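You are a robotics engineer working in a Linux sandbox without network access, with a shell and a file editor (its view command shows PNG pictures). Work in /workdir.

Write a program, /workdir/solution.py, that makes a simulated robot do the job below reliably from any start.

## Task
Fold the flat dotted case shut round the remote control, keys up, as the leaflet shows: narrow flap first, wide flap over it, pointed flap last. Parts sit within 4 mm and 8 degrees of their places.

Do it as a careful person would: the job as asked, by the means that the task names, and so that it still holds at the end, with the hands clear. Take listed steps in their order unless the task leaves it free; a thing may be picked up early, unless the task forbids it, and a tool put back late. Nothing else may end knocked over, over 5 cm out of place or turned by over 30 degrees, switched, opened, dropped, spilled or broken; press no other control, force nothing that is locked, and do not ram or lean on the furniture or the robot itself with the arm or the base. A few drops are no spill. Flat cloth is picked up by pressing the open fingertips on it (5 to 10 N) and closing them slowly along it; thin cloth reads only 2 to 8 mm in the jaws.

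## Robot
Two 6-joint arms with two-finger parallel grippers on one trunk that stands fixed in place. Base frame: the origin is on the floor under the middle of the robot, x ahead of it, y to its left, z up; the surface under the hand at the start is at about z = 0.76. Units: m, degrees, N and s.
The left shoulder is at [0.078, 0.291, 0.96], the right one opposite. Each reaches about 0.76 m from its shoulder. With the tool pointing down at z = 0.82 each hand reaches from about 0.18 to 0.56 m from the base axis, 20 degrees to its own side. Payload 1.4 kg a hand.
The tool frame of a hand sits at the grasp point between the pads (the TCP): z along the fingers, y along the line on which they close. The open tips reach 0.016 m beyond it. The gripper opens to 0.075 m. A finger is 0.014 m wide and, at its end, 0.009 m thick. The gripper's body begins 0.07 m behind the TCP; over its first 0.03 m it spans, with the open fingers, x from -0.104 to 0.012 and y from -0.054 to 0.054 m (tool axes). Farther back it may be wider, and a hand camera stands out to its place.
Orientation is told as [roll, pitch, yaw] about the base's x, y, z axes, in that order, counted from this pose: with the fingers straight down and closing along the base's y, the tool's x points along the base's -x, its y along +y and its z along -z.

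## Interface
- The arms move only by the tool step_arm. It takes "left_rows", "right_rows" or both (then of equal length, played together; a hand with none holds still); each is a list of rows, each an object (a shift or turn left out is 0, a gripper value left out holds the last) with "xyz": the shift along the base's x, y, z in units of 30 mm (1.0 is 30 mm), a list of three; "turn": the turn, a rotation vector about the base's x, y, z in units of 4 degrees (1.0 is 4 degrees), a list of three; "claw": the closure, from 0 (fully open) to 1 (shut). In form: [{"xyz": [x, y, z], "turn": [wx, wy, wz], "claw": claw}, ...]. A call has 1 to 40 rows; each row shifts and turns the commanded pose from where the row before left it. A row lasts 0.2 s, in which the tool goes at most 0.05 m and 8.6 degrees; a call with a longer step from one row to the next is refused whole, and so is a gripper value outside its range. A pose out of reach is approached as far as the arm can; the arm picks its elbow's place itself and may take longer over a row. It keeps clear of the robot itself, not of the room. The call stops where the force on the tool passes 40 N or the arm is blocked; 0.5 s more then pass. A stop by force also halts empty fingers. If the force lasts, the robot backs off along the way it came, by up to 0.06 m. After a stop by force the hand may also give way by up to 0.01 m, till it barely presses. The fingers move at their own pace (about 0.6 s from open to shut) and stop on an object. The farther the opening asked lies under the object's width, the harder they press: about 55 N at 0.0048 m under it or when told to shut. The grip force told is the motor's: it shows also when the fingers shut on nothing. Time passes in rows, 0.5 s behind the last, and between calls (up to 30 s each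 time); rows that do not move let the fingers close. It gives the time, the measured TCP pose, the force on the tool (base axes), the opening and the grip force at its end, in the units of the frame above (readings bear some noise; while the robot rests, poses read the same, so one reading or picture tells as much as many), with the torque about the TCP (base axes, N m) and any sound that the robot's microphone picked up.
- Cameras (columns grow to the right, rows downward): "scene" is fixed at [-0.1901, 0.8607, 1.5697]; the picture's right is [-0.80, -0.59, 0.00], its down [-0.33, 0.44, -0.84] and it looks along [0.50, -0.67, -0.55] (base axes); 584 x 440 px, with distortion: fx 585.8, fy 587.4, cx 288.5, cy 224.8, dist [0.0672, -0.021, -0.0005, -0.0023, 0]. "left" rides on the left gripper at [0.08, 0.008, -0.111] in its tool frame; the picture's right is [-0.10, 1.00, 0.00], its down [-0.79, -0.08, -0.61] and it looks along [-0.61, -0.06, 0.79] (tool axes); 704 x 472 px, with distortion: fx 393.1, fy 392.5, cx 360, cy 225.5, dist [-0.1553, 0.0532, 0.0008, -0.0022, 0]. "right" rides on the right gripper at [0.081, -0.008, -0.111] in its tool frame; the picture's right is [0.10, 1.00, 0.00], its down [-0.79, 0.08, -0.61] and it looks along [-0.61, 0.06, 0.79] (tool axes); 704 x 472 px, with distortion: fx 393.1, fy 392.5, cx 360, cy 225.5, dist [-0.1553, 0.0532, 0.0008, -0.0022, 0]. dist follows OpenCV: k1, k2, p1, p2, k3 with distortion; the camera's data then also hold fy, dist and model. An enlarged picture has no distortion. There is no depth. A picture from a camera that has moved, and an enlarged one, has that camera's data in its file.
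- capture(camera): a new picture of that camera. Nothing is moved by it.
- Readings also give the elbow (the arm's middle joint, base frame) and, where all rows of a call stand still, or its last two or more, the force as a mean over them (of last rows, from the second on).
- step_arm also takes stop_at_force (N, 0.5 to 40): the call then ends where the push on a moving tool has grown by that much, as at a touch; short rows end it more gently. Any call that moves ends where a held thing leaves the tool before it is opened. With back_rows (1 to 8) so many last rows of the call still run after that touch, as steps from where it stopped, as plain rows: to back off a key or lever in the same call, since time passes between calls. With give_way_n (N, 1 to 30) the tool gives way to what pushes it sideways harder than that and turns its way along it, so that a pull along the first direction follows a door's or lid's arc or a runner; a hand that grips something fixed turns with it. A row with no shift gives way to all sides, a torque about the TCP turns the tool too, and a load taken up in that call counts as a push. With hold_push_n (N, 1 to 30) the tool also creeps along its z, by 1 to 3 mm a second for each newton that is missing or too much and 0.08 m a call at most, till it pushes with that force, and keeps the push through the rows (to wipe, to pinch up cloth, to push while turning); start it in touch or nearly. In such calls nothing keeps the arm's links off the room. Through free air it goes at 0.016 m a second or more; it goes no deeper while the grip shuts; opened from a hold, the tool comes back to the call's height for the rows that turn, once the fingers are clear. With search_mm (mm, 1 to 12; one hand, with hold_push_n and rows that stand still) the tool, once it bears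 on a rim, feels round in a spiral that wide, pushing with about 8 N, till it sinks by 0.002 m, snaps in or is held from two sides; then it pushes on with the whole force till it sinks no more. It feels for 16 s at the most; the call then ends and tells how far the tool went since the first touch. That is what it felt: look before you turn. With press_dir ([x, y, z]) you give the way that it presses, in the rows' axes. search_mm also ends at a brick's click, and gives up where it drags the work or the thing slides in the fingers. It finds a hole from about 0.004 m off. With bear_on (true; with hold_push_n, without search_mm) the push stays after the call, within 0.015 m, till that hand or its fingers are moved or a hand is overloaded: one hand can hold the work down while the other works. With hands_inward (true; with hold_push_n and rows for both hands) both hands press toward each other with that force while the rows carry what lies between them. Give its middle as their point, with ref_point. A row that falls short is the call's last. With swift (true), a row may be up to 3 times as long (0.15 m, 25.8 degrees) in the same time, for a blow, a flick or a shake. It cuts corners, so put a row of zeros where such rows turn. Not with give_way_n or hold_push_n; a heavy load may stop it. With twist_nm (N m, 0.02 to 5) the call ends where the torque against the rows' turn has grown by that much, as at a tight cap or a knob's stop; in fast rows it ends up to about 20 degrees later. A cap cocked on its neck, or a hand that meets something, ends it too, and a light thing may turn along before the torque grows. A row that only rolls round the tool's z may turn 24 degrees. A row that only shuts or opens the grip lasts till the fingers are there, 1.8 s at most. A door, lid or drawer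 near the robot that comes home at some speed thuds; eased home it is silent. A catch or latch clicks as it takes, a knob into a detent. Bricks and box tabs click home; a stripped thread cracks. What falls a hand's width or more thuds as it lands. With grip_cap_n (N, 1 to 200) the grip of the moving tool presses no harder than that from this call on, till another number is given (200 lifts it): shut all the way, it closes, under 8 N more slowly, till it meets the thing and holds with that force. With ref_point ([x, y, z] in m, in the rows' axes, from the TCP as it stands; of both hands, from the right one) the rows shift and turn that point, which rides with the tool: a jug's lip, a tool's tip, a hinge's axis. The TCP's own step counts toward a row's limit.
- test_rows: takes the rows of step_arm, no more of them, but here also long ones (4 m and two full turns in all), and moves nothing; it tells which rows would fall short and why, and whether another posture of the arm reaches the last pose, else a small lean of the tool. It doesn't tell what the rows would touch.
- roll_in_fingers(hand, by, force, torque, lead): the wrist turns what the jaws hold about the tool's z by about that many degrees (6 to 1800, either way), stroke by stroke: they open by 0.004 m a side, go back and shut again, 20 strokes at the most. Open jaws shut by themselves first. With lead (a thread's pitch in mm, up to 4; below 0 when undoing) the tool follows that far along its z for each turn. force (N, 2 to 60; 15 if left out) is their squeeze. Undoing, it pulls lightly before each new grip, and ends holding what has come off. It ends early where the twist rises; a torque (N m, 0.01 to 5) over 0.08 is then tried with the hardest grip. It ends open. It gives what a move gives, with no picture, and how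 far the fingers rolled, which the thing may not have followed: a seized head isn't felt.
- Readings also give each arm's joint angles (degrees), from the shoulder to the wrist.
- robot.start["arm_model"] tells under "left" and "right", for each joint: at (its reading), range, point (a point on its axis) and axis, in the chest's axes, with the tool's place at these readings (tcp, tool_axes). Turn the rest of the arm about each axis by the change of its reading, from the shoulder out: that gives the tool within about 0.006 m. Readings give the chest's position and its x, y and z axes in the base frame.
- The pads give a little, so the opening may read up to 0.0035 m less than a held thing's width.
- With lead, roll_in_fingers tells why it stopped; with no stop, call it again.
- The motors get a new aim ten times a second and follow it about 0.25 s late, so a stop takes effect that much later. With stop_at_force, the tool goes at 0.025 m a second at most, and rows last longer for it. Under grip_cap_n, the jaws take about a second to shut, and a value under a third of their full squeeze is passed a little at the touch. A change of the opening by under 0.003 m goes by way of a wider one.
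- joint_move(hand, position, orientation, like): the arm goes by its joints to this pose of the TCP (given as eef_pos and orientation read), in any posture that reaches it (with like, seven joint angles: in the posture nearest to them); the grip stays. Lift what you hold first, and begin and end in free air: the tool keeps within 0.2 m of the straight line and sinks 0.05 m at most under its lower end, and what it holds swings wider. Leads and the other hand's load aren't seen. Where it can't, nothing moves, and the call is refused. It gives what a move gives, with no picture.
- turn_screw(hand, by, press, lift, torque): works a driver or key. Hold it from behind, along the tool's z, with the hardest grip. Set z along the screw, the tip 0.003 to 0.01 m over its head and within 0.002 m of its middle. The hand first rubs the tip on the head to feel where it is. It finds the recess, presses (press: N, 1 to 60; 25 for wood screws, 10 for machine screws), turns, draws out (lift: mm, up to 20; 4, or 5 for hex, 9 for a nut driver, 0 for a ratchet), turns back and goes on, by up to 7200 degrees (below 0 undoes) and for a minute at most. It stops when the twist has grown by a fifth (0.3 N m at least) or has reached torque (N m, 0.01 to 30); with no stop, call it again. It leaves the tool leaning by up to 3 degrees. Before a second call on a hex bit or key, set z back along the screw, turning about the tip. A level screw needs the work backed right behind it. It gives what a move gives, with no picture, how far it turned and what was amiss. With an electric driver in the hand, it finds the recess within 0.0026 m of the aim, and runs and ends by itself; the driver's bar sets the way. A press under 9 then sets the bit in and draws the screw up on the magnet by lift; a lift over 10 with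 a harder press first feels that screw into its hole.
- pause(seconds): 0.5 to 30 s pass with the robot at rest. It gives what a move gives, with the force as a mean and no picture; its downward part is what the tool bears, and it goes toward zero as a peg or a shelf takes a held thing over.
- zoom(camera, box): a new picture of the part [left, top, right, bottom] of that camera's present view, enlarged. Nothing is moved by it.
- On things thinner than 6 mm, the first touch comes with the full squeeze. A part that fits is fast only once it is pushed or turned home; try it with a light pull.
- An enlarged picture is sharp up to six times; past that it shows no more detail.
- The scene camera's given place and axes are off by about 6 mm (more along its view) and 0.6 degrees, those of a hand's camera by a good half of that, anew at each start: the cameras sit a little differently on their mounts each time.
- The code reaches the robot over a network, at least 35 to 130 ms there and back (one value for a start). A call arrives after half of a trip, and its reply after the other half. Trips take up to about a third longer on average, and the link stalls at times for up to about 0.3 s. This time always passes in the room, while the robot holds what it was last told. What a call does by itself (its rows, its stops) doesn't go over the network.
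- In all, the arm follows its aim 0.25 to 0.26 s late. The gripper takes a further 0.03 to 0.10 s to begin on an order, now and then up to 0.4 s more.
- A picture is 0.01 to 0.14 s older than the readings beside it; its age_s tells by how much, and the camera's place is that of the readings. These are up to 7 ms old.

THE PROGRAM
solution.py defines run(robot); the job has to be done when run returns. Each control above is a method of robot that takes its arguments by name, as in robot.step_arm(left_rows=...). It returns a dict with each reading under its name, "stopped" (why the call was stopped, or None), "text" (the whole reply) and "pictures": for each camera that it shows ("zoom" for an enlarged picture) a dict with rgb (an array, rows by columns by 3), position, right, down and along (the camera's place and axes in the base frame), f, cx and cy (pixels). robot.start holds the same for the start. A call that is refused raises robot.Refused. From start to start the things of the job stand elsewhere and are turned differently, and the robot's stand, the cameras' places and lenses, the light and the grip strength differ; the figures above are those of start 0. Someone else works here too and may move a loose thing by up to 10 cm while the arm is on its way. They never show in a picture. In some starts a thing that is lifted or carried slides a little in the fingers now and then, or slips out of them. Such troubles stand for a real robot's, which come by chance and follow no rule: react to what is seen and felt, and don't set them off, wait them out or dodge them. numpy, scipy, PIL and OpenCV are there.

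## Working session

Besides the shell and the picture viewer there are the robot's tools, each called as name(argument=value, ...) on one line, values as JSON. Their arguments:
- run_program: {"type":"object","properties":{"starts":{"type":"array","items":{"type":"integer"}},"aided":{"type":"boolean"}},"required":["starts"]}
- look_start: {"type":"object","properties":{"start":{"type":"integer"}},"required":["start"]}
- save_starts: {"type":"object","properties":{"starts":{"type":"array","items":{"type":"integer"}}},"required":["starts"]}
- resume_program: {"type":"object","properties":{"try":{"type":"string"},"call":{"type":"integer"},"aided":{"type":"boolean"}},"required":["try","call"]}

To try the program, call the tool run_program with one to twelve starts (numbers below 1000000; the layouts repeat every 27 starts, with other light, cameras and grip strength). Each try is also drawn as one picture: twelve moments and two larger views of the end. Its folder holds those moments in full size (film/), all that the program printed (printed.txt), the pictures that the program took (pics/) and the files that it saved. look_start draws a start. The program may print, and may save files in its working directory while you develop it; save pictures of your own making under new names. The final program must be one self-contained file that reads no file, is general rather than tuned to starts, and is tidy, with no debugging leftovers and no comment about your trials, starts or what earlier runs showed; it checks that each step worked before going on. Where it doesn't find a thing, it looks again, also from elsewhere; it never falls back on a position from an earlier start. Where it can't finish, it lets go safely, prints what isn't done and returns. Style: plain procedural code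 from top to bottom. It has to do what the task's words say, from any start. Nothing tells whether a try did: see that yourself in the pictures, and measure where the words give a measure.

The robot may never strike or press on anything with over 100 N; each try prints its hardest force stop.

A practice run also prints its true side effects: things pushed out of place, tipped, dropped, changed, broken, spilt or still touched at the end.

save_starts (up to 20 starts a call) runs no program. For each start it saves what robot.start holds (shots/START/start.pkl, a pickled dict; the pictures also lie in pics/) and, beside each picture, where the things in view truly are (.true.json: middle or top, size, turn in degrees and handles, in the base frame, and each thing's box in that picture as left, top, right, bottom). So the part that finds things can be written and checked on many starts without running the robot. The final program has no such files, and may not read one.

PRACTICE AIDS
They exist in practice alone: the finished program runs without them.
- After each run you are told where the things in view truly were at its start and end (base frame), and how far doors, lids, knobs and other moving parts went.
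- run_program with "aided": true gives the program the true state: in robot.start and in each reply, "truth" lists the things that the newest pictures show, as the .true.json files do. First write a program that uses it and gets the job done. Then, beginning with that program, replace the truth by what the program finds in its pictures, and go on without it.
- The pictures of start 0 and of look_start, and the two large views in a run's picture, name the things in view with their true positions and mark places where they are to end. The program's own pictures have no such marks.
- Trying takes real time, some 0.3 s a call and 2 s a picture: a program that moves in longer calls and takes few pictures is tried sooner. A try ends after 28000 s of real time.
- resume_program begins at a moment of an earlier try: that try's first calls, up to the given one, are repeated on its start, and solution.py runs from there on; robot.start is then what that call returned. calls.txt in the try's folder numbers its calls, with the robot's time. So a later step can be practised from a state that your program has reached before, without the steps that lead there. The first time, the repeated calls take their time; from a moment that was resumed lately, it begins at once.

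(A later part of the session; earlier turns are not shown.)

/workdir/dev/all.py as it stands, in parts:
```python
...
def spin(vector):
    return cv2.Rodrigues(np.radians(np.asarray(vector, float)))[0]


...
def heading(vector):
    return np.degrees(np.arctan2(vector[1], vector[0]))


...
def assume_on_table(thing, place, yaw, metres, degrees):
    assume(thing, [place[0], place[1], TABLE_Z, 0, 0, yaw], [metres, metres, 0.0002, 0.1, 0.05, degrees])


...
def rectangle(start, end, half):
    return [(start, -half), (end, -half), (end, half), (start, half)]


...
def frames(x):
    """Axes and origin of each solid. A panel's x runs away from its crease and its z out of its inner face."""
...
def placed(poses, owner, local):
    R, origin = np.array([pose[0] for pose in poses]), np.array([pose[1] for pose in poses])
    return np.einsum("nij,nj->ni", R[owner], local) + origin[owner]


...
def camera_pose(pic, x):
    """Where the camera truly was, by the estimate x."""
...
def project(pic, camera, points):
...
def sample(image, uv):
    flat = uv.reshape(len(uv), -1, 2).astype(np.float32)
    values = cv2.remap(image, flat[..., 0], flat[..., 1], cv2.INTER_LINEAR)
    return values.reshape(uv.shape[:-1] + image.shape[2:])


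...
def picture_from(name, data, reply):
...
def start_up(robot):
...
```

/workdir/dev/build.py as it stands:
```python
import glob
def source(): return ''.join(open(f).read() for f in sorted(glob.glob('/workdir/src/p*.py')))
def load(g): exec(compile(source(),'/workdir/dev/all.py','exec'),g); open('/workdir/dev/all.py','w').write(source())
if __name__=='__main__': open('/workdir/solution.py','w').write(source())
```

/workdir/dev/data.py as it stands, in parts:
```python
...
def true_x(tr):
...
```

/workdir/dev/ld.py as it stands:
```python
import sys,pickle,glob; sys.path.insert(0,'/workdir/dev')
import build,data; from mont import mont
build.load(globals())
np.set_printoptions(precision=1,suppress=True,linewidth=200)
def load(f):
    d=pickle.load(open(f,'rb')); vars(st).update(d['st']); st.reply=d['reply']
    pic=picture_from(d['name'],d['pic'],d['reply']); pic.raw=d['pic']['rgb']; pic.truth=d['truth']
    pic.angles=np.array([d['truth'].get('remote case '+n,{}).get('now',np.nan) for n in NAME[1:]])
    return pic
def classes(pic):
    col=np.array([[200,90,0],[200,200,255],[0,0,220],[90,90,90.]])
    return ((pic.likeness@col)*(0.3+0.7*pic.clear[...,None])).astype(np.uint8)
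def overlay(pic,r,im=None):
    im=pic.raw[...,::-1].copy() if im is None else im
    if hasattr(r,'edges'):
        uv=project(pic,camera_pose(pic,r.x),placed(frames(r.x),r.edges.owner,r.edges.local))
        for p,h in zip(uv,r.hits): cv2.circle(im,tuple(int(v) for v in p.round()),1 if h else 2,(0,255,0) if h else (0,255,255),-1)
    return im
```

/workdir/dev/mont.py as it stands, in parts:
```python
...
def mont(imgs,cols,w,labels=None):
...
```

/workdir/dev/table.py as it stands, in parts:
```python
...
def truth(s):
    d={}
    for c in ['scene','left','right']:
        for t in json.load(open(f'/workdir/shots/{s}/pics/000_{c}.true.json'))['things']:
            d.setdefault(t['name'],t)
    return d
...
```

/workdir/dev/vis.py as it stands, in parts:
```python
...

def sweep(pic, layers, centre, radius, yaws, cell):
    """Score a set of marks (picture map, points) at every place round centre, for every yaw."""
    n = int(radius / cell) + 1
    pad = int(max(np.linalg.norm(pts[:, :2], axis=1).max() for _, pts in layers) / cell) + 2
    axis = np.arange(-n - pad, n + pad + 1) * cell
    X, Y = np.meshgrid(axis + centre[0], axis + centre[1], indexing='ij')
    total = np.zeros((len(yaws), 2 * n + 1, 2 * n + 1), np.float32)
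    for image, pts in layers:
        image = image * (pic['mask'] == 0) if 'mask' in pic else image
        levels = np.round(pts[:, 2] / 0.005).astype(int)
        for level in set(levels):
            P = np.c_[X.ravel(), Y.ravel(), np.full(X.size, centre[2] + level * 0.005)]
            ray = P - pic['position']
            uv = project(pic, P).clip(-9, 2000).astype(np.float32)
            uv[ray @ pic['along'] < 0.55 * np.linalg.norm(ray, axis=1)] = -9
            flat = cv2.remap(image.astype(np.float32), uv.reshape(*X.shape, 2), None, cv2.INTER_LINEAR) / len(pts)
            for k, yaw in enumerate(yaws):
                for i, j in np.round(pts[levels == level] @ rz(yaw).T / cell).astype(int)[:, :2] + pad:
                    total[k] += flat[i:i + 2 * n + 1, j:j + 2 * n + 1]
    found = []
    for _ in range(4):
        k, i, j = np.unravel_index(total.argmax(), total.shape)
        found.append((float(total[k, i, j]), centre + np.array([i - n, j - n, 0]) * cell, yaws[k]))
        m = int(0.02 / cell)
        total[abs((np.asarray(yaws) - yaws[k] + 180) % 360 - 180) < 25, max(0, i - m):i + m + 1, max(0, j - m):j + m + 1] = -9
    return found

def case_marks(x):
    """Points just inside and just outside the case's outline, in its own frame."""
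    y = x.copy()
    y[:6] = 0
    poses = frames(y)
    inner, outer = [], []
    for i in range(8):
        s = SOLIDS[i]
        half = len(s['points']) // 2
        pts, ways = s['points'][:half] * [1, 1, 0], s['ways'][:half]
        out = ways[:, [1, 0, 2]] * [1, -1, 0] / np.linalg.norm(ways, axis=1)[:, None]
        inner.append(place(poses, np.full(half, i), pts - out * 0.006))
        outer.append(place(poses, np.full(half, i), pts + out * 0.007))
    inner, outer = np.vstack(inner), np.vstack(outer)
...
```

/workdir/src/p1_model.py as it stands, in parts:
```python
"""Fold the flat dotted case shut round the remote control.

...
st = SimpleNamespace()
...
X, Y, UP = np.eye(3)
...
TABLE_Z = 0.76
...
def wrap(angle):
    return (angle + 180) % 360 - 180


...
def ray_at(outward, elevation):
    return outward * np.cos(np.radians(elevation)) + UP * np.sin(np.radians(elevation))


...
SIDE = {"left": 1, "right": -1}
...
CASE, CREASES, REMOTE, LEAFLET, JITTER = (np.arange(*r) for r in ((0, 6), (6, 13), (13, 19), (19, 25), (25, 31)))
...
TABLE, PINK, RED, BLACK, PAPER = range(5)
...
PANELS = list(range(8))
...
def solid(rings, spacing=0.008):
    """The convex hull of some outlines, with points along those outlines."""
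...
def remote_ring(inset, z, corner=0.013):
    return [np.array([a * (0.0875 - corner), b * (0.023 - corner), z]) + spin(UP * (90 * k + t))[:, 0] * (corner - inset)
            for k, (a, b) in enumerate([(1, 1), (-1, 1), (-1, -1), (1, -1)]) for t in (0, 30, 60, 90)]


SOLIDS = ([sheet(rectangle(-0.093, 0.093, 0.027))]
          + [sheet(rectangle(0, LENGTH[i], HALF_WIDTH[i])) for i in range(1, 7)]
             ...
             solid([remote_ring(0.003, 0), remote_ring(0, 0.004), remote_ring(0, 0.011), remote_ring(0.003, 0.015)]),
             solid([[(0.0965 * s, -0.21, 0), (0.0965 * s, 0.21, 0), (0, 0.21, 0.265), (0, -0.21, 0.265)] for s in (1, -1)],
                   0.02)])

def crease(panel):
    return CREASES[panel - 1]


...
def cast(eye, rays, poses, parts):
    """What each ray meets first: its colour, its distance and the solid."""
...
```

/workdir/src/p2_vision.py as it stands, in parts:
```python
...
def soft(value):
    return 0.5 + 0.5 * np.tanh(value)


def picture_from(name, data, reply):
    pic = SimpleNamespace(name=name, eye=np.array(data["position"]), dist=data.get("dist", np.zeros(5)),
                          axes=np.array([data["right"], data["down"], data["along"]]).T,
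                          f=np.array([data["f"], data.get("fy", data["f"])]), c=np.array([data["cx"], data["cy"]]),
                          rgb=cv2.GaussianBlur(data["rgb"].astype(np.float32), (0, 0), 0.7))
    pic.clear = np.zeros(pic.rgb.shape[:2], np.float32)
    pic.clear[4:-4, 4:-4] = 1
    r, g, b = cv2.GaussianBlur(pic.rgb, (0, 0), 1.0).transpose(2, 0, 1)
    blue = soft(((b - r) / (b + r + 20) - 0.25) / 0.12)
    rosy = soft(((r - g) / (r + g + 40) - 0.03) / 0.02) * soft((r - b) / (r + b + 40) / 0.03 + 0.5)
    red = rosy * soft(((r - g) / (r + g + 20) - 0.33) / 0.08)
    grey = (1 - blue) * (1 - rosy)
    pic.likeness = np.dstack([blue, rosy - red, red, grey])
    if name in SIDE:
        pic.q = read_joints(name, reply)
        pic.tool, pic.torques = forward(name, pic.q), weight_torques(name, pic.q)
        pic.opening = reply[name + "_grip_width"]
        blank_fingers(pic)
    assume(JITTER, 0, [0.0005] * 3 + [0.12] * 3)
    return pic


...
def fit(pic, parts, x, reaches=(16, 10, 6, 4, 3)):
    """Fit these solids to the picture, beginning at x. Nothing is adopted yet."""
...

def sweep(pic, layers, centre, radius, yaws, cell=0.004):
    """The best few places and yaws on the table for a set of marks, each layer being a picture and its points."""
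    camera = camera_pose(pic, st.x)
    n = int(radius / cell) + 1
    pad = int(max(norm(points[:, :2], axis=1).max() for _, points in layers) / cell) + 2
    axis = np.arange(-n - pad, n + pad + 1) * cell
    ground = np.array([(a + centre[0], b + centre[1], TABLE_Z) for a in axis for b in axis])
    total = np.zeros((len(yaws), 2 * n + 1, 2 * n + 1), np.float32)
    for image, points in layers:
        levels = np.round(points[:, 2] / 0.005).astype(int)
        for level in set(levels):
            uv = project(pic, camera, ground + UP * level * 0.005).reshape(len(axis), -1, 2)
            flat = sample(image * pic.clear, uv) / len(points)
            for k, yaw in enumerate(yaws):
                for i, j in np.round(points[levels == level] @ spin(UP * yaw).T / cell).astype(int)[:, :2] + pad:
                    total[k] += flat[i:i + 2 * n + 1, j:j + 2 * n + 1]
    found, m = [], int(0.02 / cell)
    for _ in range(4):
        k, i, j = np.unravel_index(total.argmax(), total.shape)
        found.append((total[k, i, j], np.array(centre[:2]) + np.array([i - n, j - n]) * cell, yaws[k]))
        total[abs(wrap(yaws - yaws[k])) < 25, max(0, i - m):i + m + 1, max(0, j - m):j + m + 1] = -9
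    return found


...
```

View /tmp/m.png

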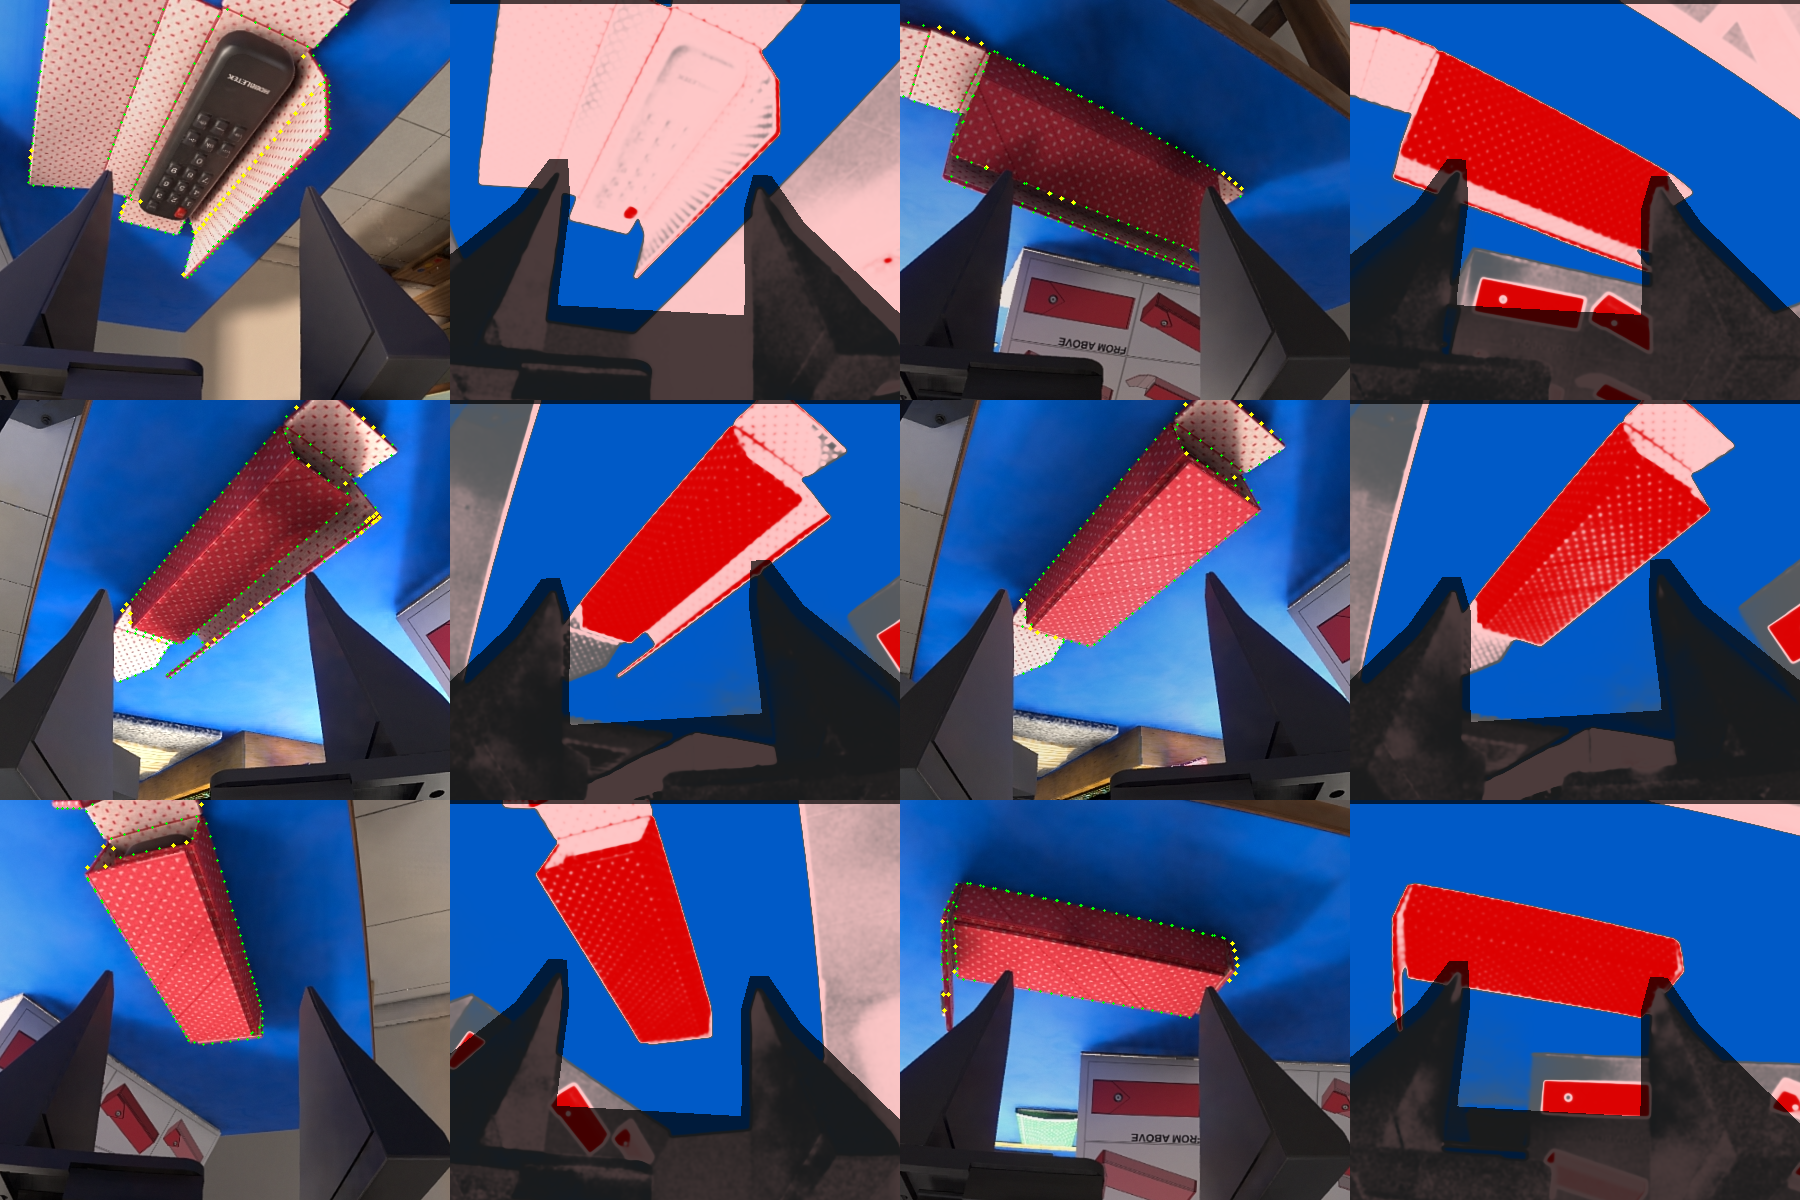

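```bash
cd /workdir && cat >> dev/ld.py <<'EOF'
import json,table
class FakeRobot:
    def __init__(s,n): s.start=pickle.load(open(f'/workdir/shots/{n}/start.pkl','rb'))
def shot(n,name='scene'):
    r=FakeRobot(n); start_up(r); pic=picture_from(name,r.start['pictures'][name],r.start); pic.raw=r.start['pictures'][name]['rgb']; pic.truth=table.truth(n); return pic
def wire(pic,x,parts,im,col=(0,255,0),s=1):
    poses=frames(x)
    for part in parts:
        P=SOLIDS[part].points; uv=project(pic,camera_pose(pic,x),placed(poses,np.full(len(P),part),P))
        for p in uv: cv2.circle(im,tuple(int(v) for v in (p*s).round()),1,col,-1)
    return im
EOF
cat > /tmp/a.py <<'EOF'
exec(open('/workdir/dev/ld.py').read())
ims=[]
for n in (0,1,2,3,4,5,6,7,8):
    pic=shot(n); l=pic.truth.get('leaflet'); im=pic.raw[...,::-1].copy()
    if l: assume_on_table(LEAFLET,l['centre'],l['yaw']+90,.01,1); wire(pic,st.x,[LEAFLET_BODY],im)
    ims.append(im)
cv2.imwrite('/tmp/m.png',mont(ims,3,584))
EOF
python3 /tmp/a.py
```

```text
(no output)
```

View /tmp/m.png

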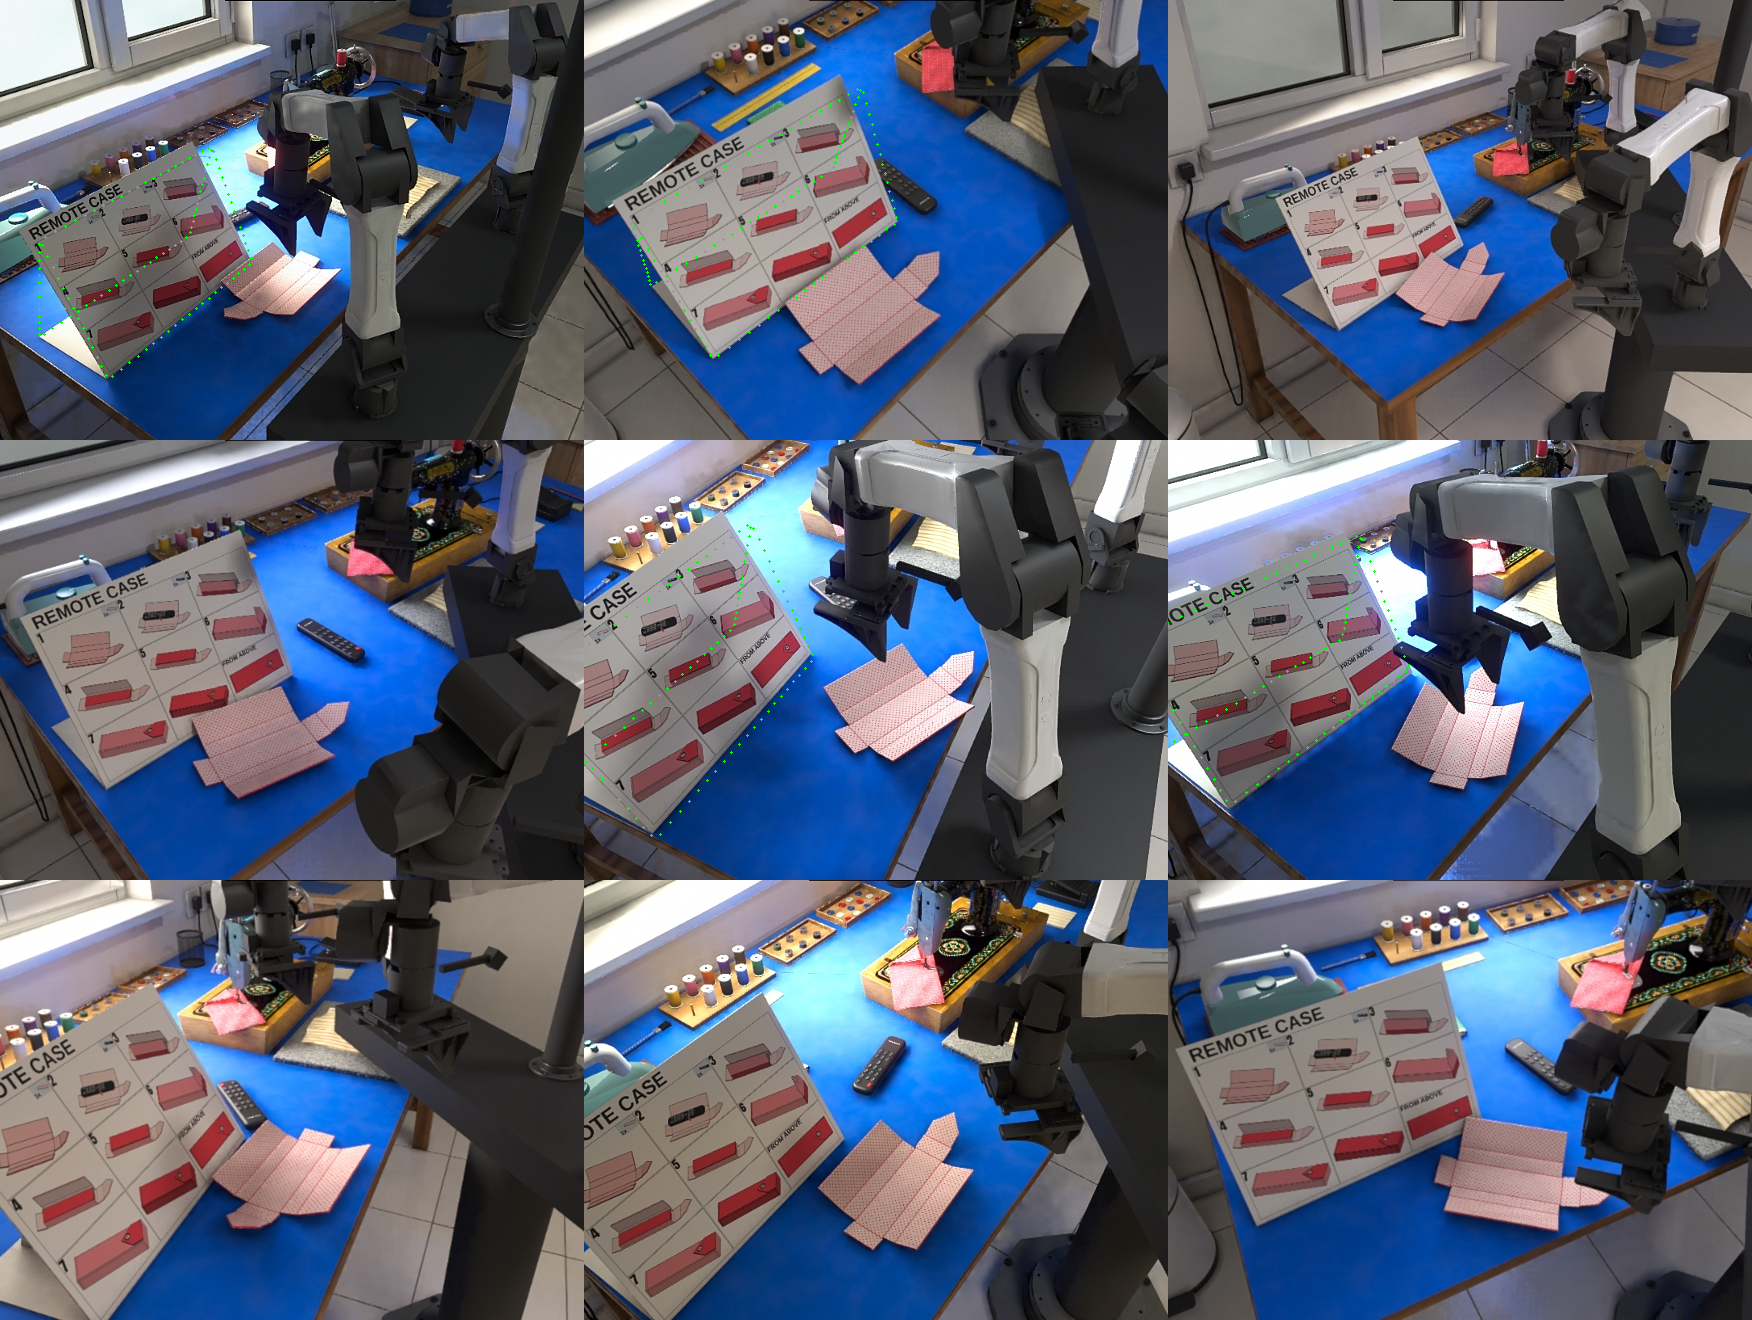

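```bash
cd /workdir && cat > /tmp/a.py <<'EOF'
exec(open('/workdir/dev/ld.py').read())
ims=[]
for n in range(40):
    pic=shot(n); l=pic.truth.get('leaflet')
    if not l: continue
    c=np.array(l['centre']); R=spin(UP*(l['yaw']+90)); 
    if R[:,0]@c>0: R=R@spin(UP*180)
    foot=np.r_[c[:2],.76]+R[:,0]*0.0965; up=R@[-np.sin(np.radians(27)),0,np.cos(np.radians(27))]
    A,B=np.meshgrid(np.arange(-250,250)/1000,np.arange(330,-30,-1)/1000)
    P=foot+A.reshape(-1,1)*R[:,1]+B.reshape(-1,1)*up
    uv=project(pic,camera_pose(pic,st.x),P).reshape(360,500,2)
    im=sample(pic.raw.astype(np.float32),uv)[...,::-1].astype(np.uint8).copy(); cv2.rectangle(im,(40,33),(460,330),(0,255,0),1); ims.append(im)
    print(n,c,l['yaw'],round(heading(R[:,0])),end=' | ')
cv2.imwrite('/tmp/m.png',mont(ims[:12],4,500))
EOF
python3 /tmp/a.py
```

```text
0 [0.6 0.3 0.9] -88.0 -178 | 1 [ 0.7 -0.   0.9] -137.0 133 | 4 [0.6 0.2 0.9] -92.0 178 | 5 [0.7 0.2 0.9] -89.0 -179 | 11 [0.6 0.2 0.9] -85.0 -175 | 12 [0.7 0.1 0.9] -129.0 141 | 14 [0.6 0.2 0.9] -87.0 -177 | 16 [0.6 0.3 0.9] -93.0 177 | 17 [0.6 0.3 0.9] -93.0 177 | 18 [0.7 0.2 0.9] -91.0 179 | 20 [0.6 0.3 0.9] -93.0 177 | 27 [0.6 0.3 0.9] -88.0 -178 | 28 [ 0.7 -0.   0.9] -137.0 133 | 31 [0.6 0.2 0.9] -92.0 178 | 38 [0.6 0.2 0.9] -85.0 -175 | 39 [0.7 0.1 0.9] -129.0 141 | 
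```

View /tmp/m.png

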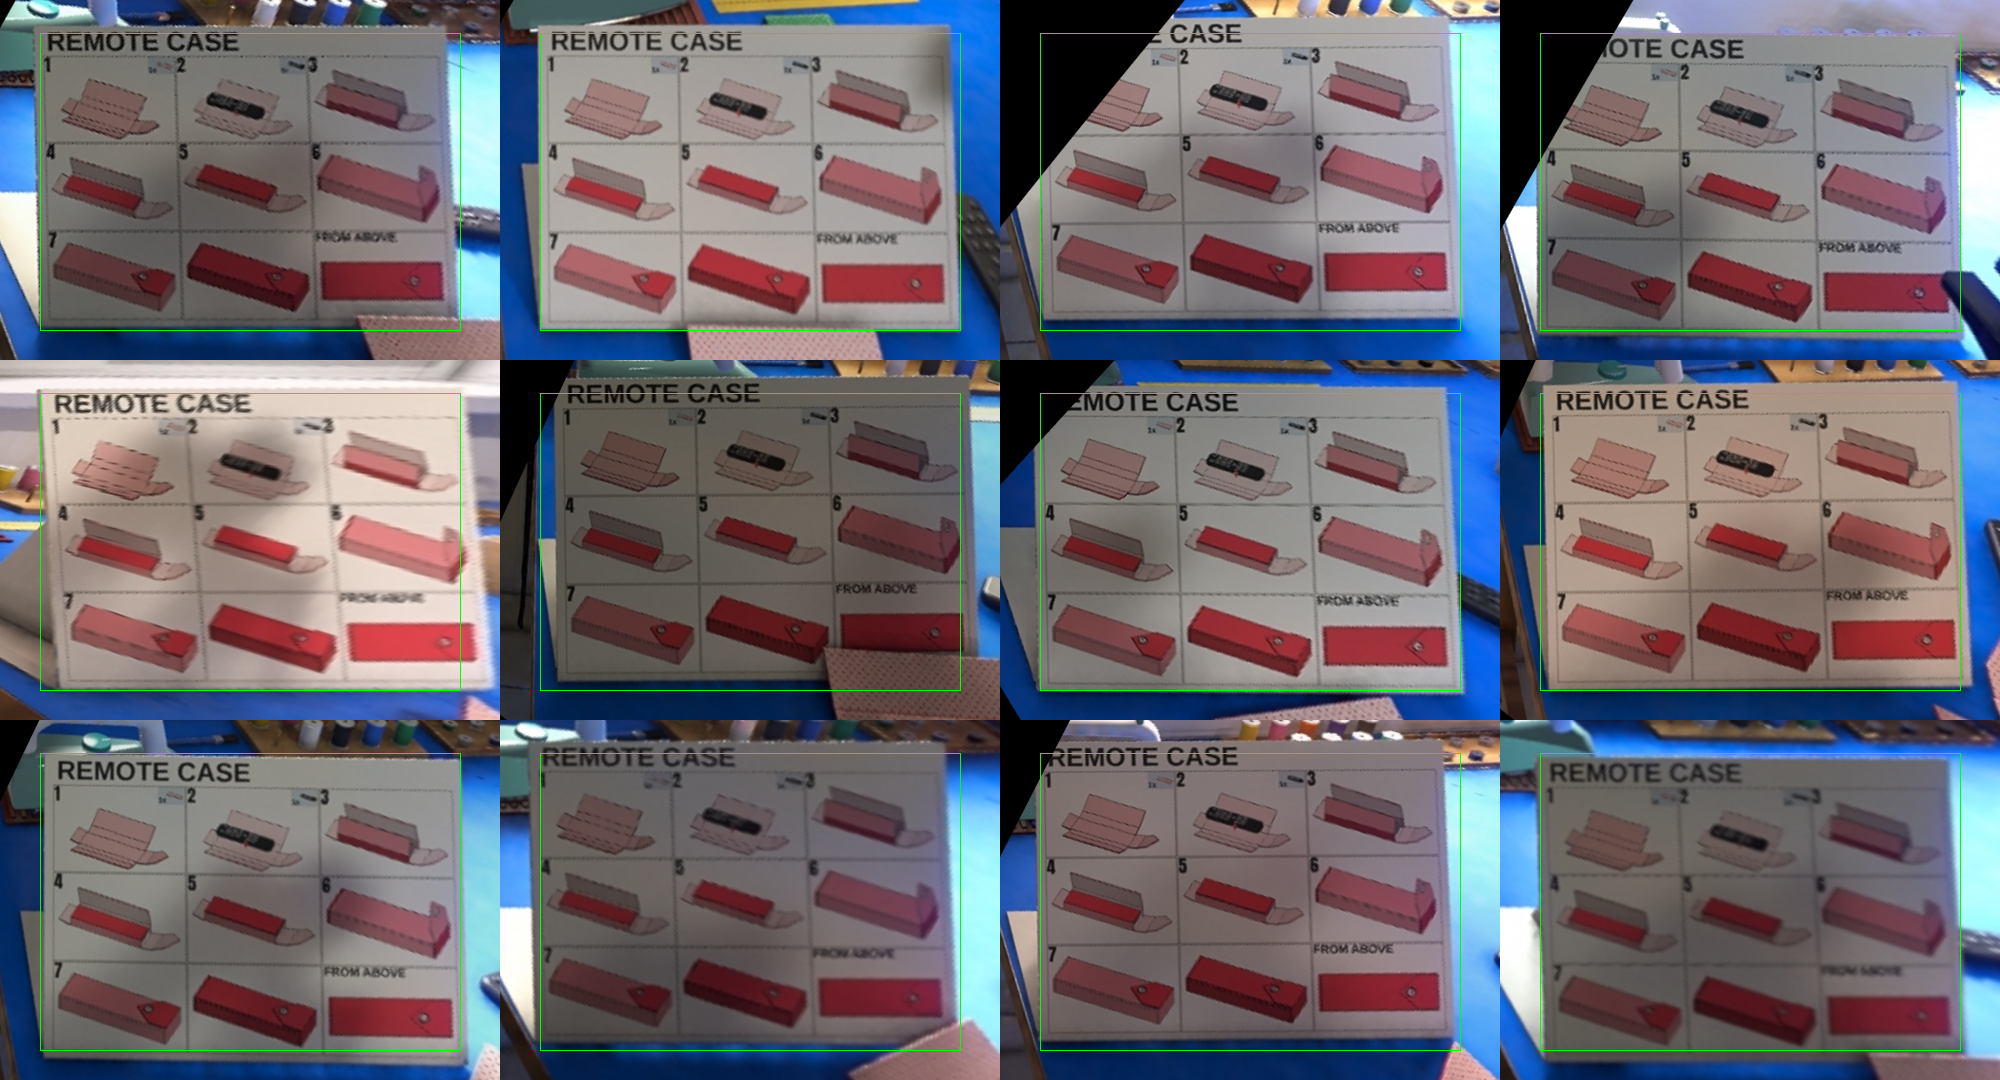

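```bash
cd /workdir
python3 - <<'EOF'
s=open('src/p1_model.py').read()
old=s[s.index("             solid([[(0.0965 * s"):s.index("def crease(panel)")]
s=s.replace(old,'''             solid([[on_leaflet(a, b) - X * depth for a, b in ((-0.21, 0), (0.21, 0), (0.21, 0.297), (-0.21, 0.297))]
                    for depth in (0, 0.003)], 0.02)])


''')
s=s.replace('''SOLIDS = (''','''def on_leaflet(across, up):
    return Y * across + ray_at(X, 117) * up


SOLIDS = (''')
open('src/p1_model.py','w').write(s)

s=open('src/p2_vision.py').read()
old=s[s.index("    blue = soft(((b - r)"):s.index("    if name in SIDE:\n        pic.q")]
s=s.replace(old,'''    pic.blue = soft(((b - r) / (b + r + 20) - 0.25) / 0.12)
    pic.red = soft(((r - g) / (r + g + 20) - 0.3) / 0.08) * soft(((r - b) / (r + b + 20) - 0.1) / 0.08)
    pic.light = np.maximum(pic.blue, np.clip(r / 170, 0, 1))
''')
s=s[:s.index('def sweep(')]+'''def sweep(pic, layers, centre, radius, yaws, cell):
    """The best few places and yaws on the table for a set of marks, each layer being a picture and its points."""
    camera = camera_pose(pic, st.x)
    n = int(radius / cell) + 1
    pad = int(max(norm(points[:, :2], axis=1).max() for _, points in layers) / cell) + 2
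    axis = np.arange(-n - pad, n + pad + 1) * cell
    ground = np.dstack(np.meshgrid(axis + centre[0], axis + centre[1], [TABLE_Z], indexing="ij")).reshape(-1, 3)
    total = np.zeros((len(yaws), 2 * n + 1, 2 * n + 1), np.float32)
    for image, points in layers:
        levels = np.round(points[:, 2] / 0.005).astype(int)
        for level in set(levels):
            uv = project(pic, camera, ground + UP * level * 0.005).reshape(len(axis), -1, 2)
            flat = sample(image * pic.clear, uv) / len(points)
            for k, yaw in enumerate(yaws):
                for i, j in np.round(points[levels == level] @ spin(UP * yaw).T / cell).astype(int)[:, :2] + pad:
                    total[k] += flat[i:i + 2 * n + 1, j:j + 2 * n + 1]
    found, m = [], int(0.025 / cell)
    for _ in range(4):
        k, i, j = np.unravel_index(total.argmax(), total.shape)
        found.append((total[k, i, j], np.array(centre[:2]) + np.array([i - n, j - n]) * cell, yaws[k]))
        total[abs(wrap(yaws - yaws[k])) < 25, max(0, i - m):i + m + 1, max(0, j - m):j + m + 1] = -9
    return found


def case_layers(pic):
    """Marks just inside the case's outline, which should not be blue, and just outside, which should."""
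    x = st.x.copy()
    x[CASE] = 0
    poses, inner, outer = frames(x), [], []
    for panel in PANELS:
        half = len(SOLIDS[panel].points) // 2
        points, ways = SOLIDS[panel].points[:half] * [1, 1, 0], SOLIDS[panel].ways[:half]
        out = np.cross(ways, UP) / norm(ways, axis=1)[:, None]
        inner.append(placed(poses, np.full(half, panel), points - out * 0.006))
        outer.append(placed(poses, np.full(half, panel), points + out * 0.009))
    inner, outer = np.vstack(inner), np.vstack(outer)
    for a, b in product((-0.005, 0.005), repeat=2):
        outer = outer[cast(UP * 3, outer + [a, b, -3], poses, PANELS)[0] == TABLE]
    return [(1 - 2 * pic.blue, inner[::2]), (2 * pic.blue - 1, outer)]


def remote_layers(pic):
    """Marks on the remote, which should be dark, and round it, which should be blue or light."""
    rows = np.linspace(-0.07, 0.07, 9)
    return [(1 - 2 * pic.light, np.array(remote_ring(0.007, 0.014) + list(product(rows, (-0.015, 0, 0.015), [0.014])))),
            (2 * pic.light - 1, np.array(remote_ring(-0.014, 0.005) + list(product(rows, (-0.037, 0.037), [0.005]))))]


def leaflet_layers(pic):
    """Marks on the leaflet's red drawings, on its blank paper, and on the table before it."""
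    bars = [((-0.18, 0.143), (-0.11, 0.121)), ((-0.045, 0.155), (0.023, 0.136)), ((-0.05, 0.072), (0.05, 0.042)),
            ((0.08, 0.047), (0.185, 0.047))]
    across = np.linspace(-0.195, 0.195, 14)
    return [(2 * pic.red - 1, np.array([on_leaflet(*point) for bar in bars for point in np.linspace(*bar, 8)])),
            (1 - 2 * (pic.red + pic.blue), np.array([on_leaflet(a, b) for a in across for b in (0.01, 0.1, 0.185)])),
            (pic.blue - 0.5, np.array([(0.012, a, 0) for a in across]))]
'''
open('src/p2_vision.py','w').write(s)
EOF
cat > /tmp/a.py <<'EOF'
exec(open('/workdir/dev/ld.py').read())
import time
ims=[]; found={}
for n in range(40):
    t0=time.time(); pic=shot(n); tr=pic.truth; x0=data.true_x(tr); out=f'{n:2d}'
    im=pic.raw[...,::-1].copy(); st.present=[]
    for thing,layers,parts,c,rad,yaws,cell in ((LEAFLET,leaflet_layers,[LEAFLET_BODY],(0.6,0.1),0.3,np.arange(90,271,3),0.008),(CASE,case_layers,PANELS,(0.45,0.05),0.3,np.arange(0,360,6),0.007),(REMOTE,remote_layers,[REMOTE_BODY],(0.52,-0.12),0.3,np.arange(0,180,6),0.006)):
        rs=[]; st.present+=parts
        for sc,pl,yaw in sweep(pic,layers(pic),c,rad,yaws,cell):
            assume_on_table(thing,pl,yaw,0.02,5); r=fit(pic,parts,st.x,(8,6,4,3)); r.sc=sc; rs.append(r)
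        r=rs[0] if thing is LEAFLET else max(rs,key=lambda r:r.share*r.met.sum()); k=rs.index(r); st.x,st.P=r.x,r.P
        t=(np.r_[x0[:2],x0[5]] if thing is CASE else np.r_[tr['remote control']['centre'][:2],tr['remote control']['yaw']+90] if thing is REMOTE and 'remote control' in tr else None)
        e='' if t is None else f'err {(r.x[thing[:2]]-t[:2])*1000} {wrap(r.x[thing[5]]-t[2]) if thing is CASE else (r.x[thing[5]]-t[2]+90)%180-90:.0f}'
        out+=f' | k{k} sc {r.sc:.2f}/{rs[1].sc:.2f} sh {r.share:.2f} n{r.met.sum():.0f} {e}'
    wire(pic,st.x,st.present,im); ims.append(im); found[n]=st.x.copy()
    print(out,f'{time.time()-t0:.1f}s')
pickle.dump(found,open('dev/found.pkl','wb'))
cv2.imwrite('/tmp/m.png',mont(ims[:20],5,400,list(range(20))))
EOF
python3 /tmp/a.py
```

```text
Traceback (most recent call last):
  File "/tmp/a.py", line 11, in <module>
    r=rs[0] if thing is LEAFLET else max(rs,key=lambda r:r.share*r.met.sum()); k=rs.index(r); st.x,st.P=r.x,r.P
                                                                                 ~~~~~~~~^^^
ValueError: The truth value of an array with more than one element is ambiguous. Use a.any() or a.all()
```

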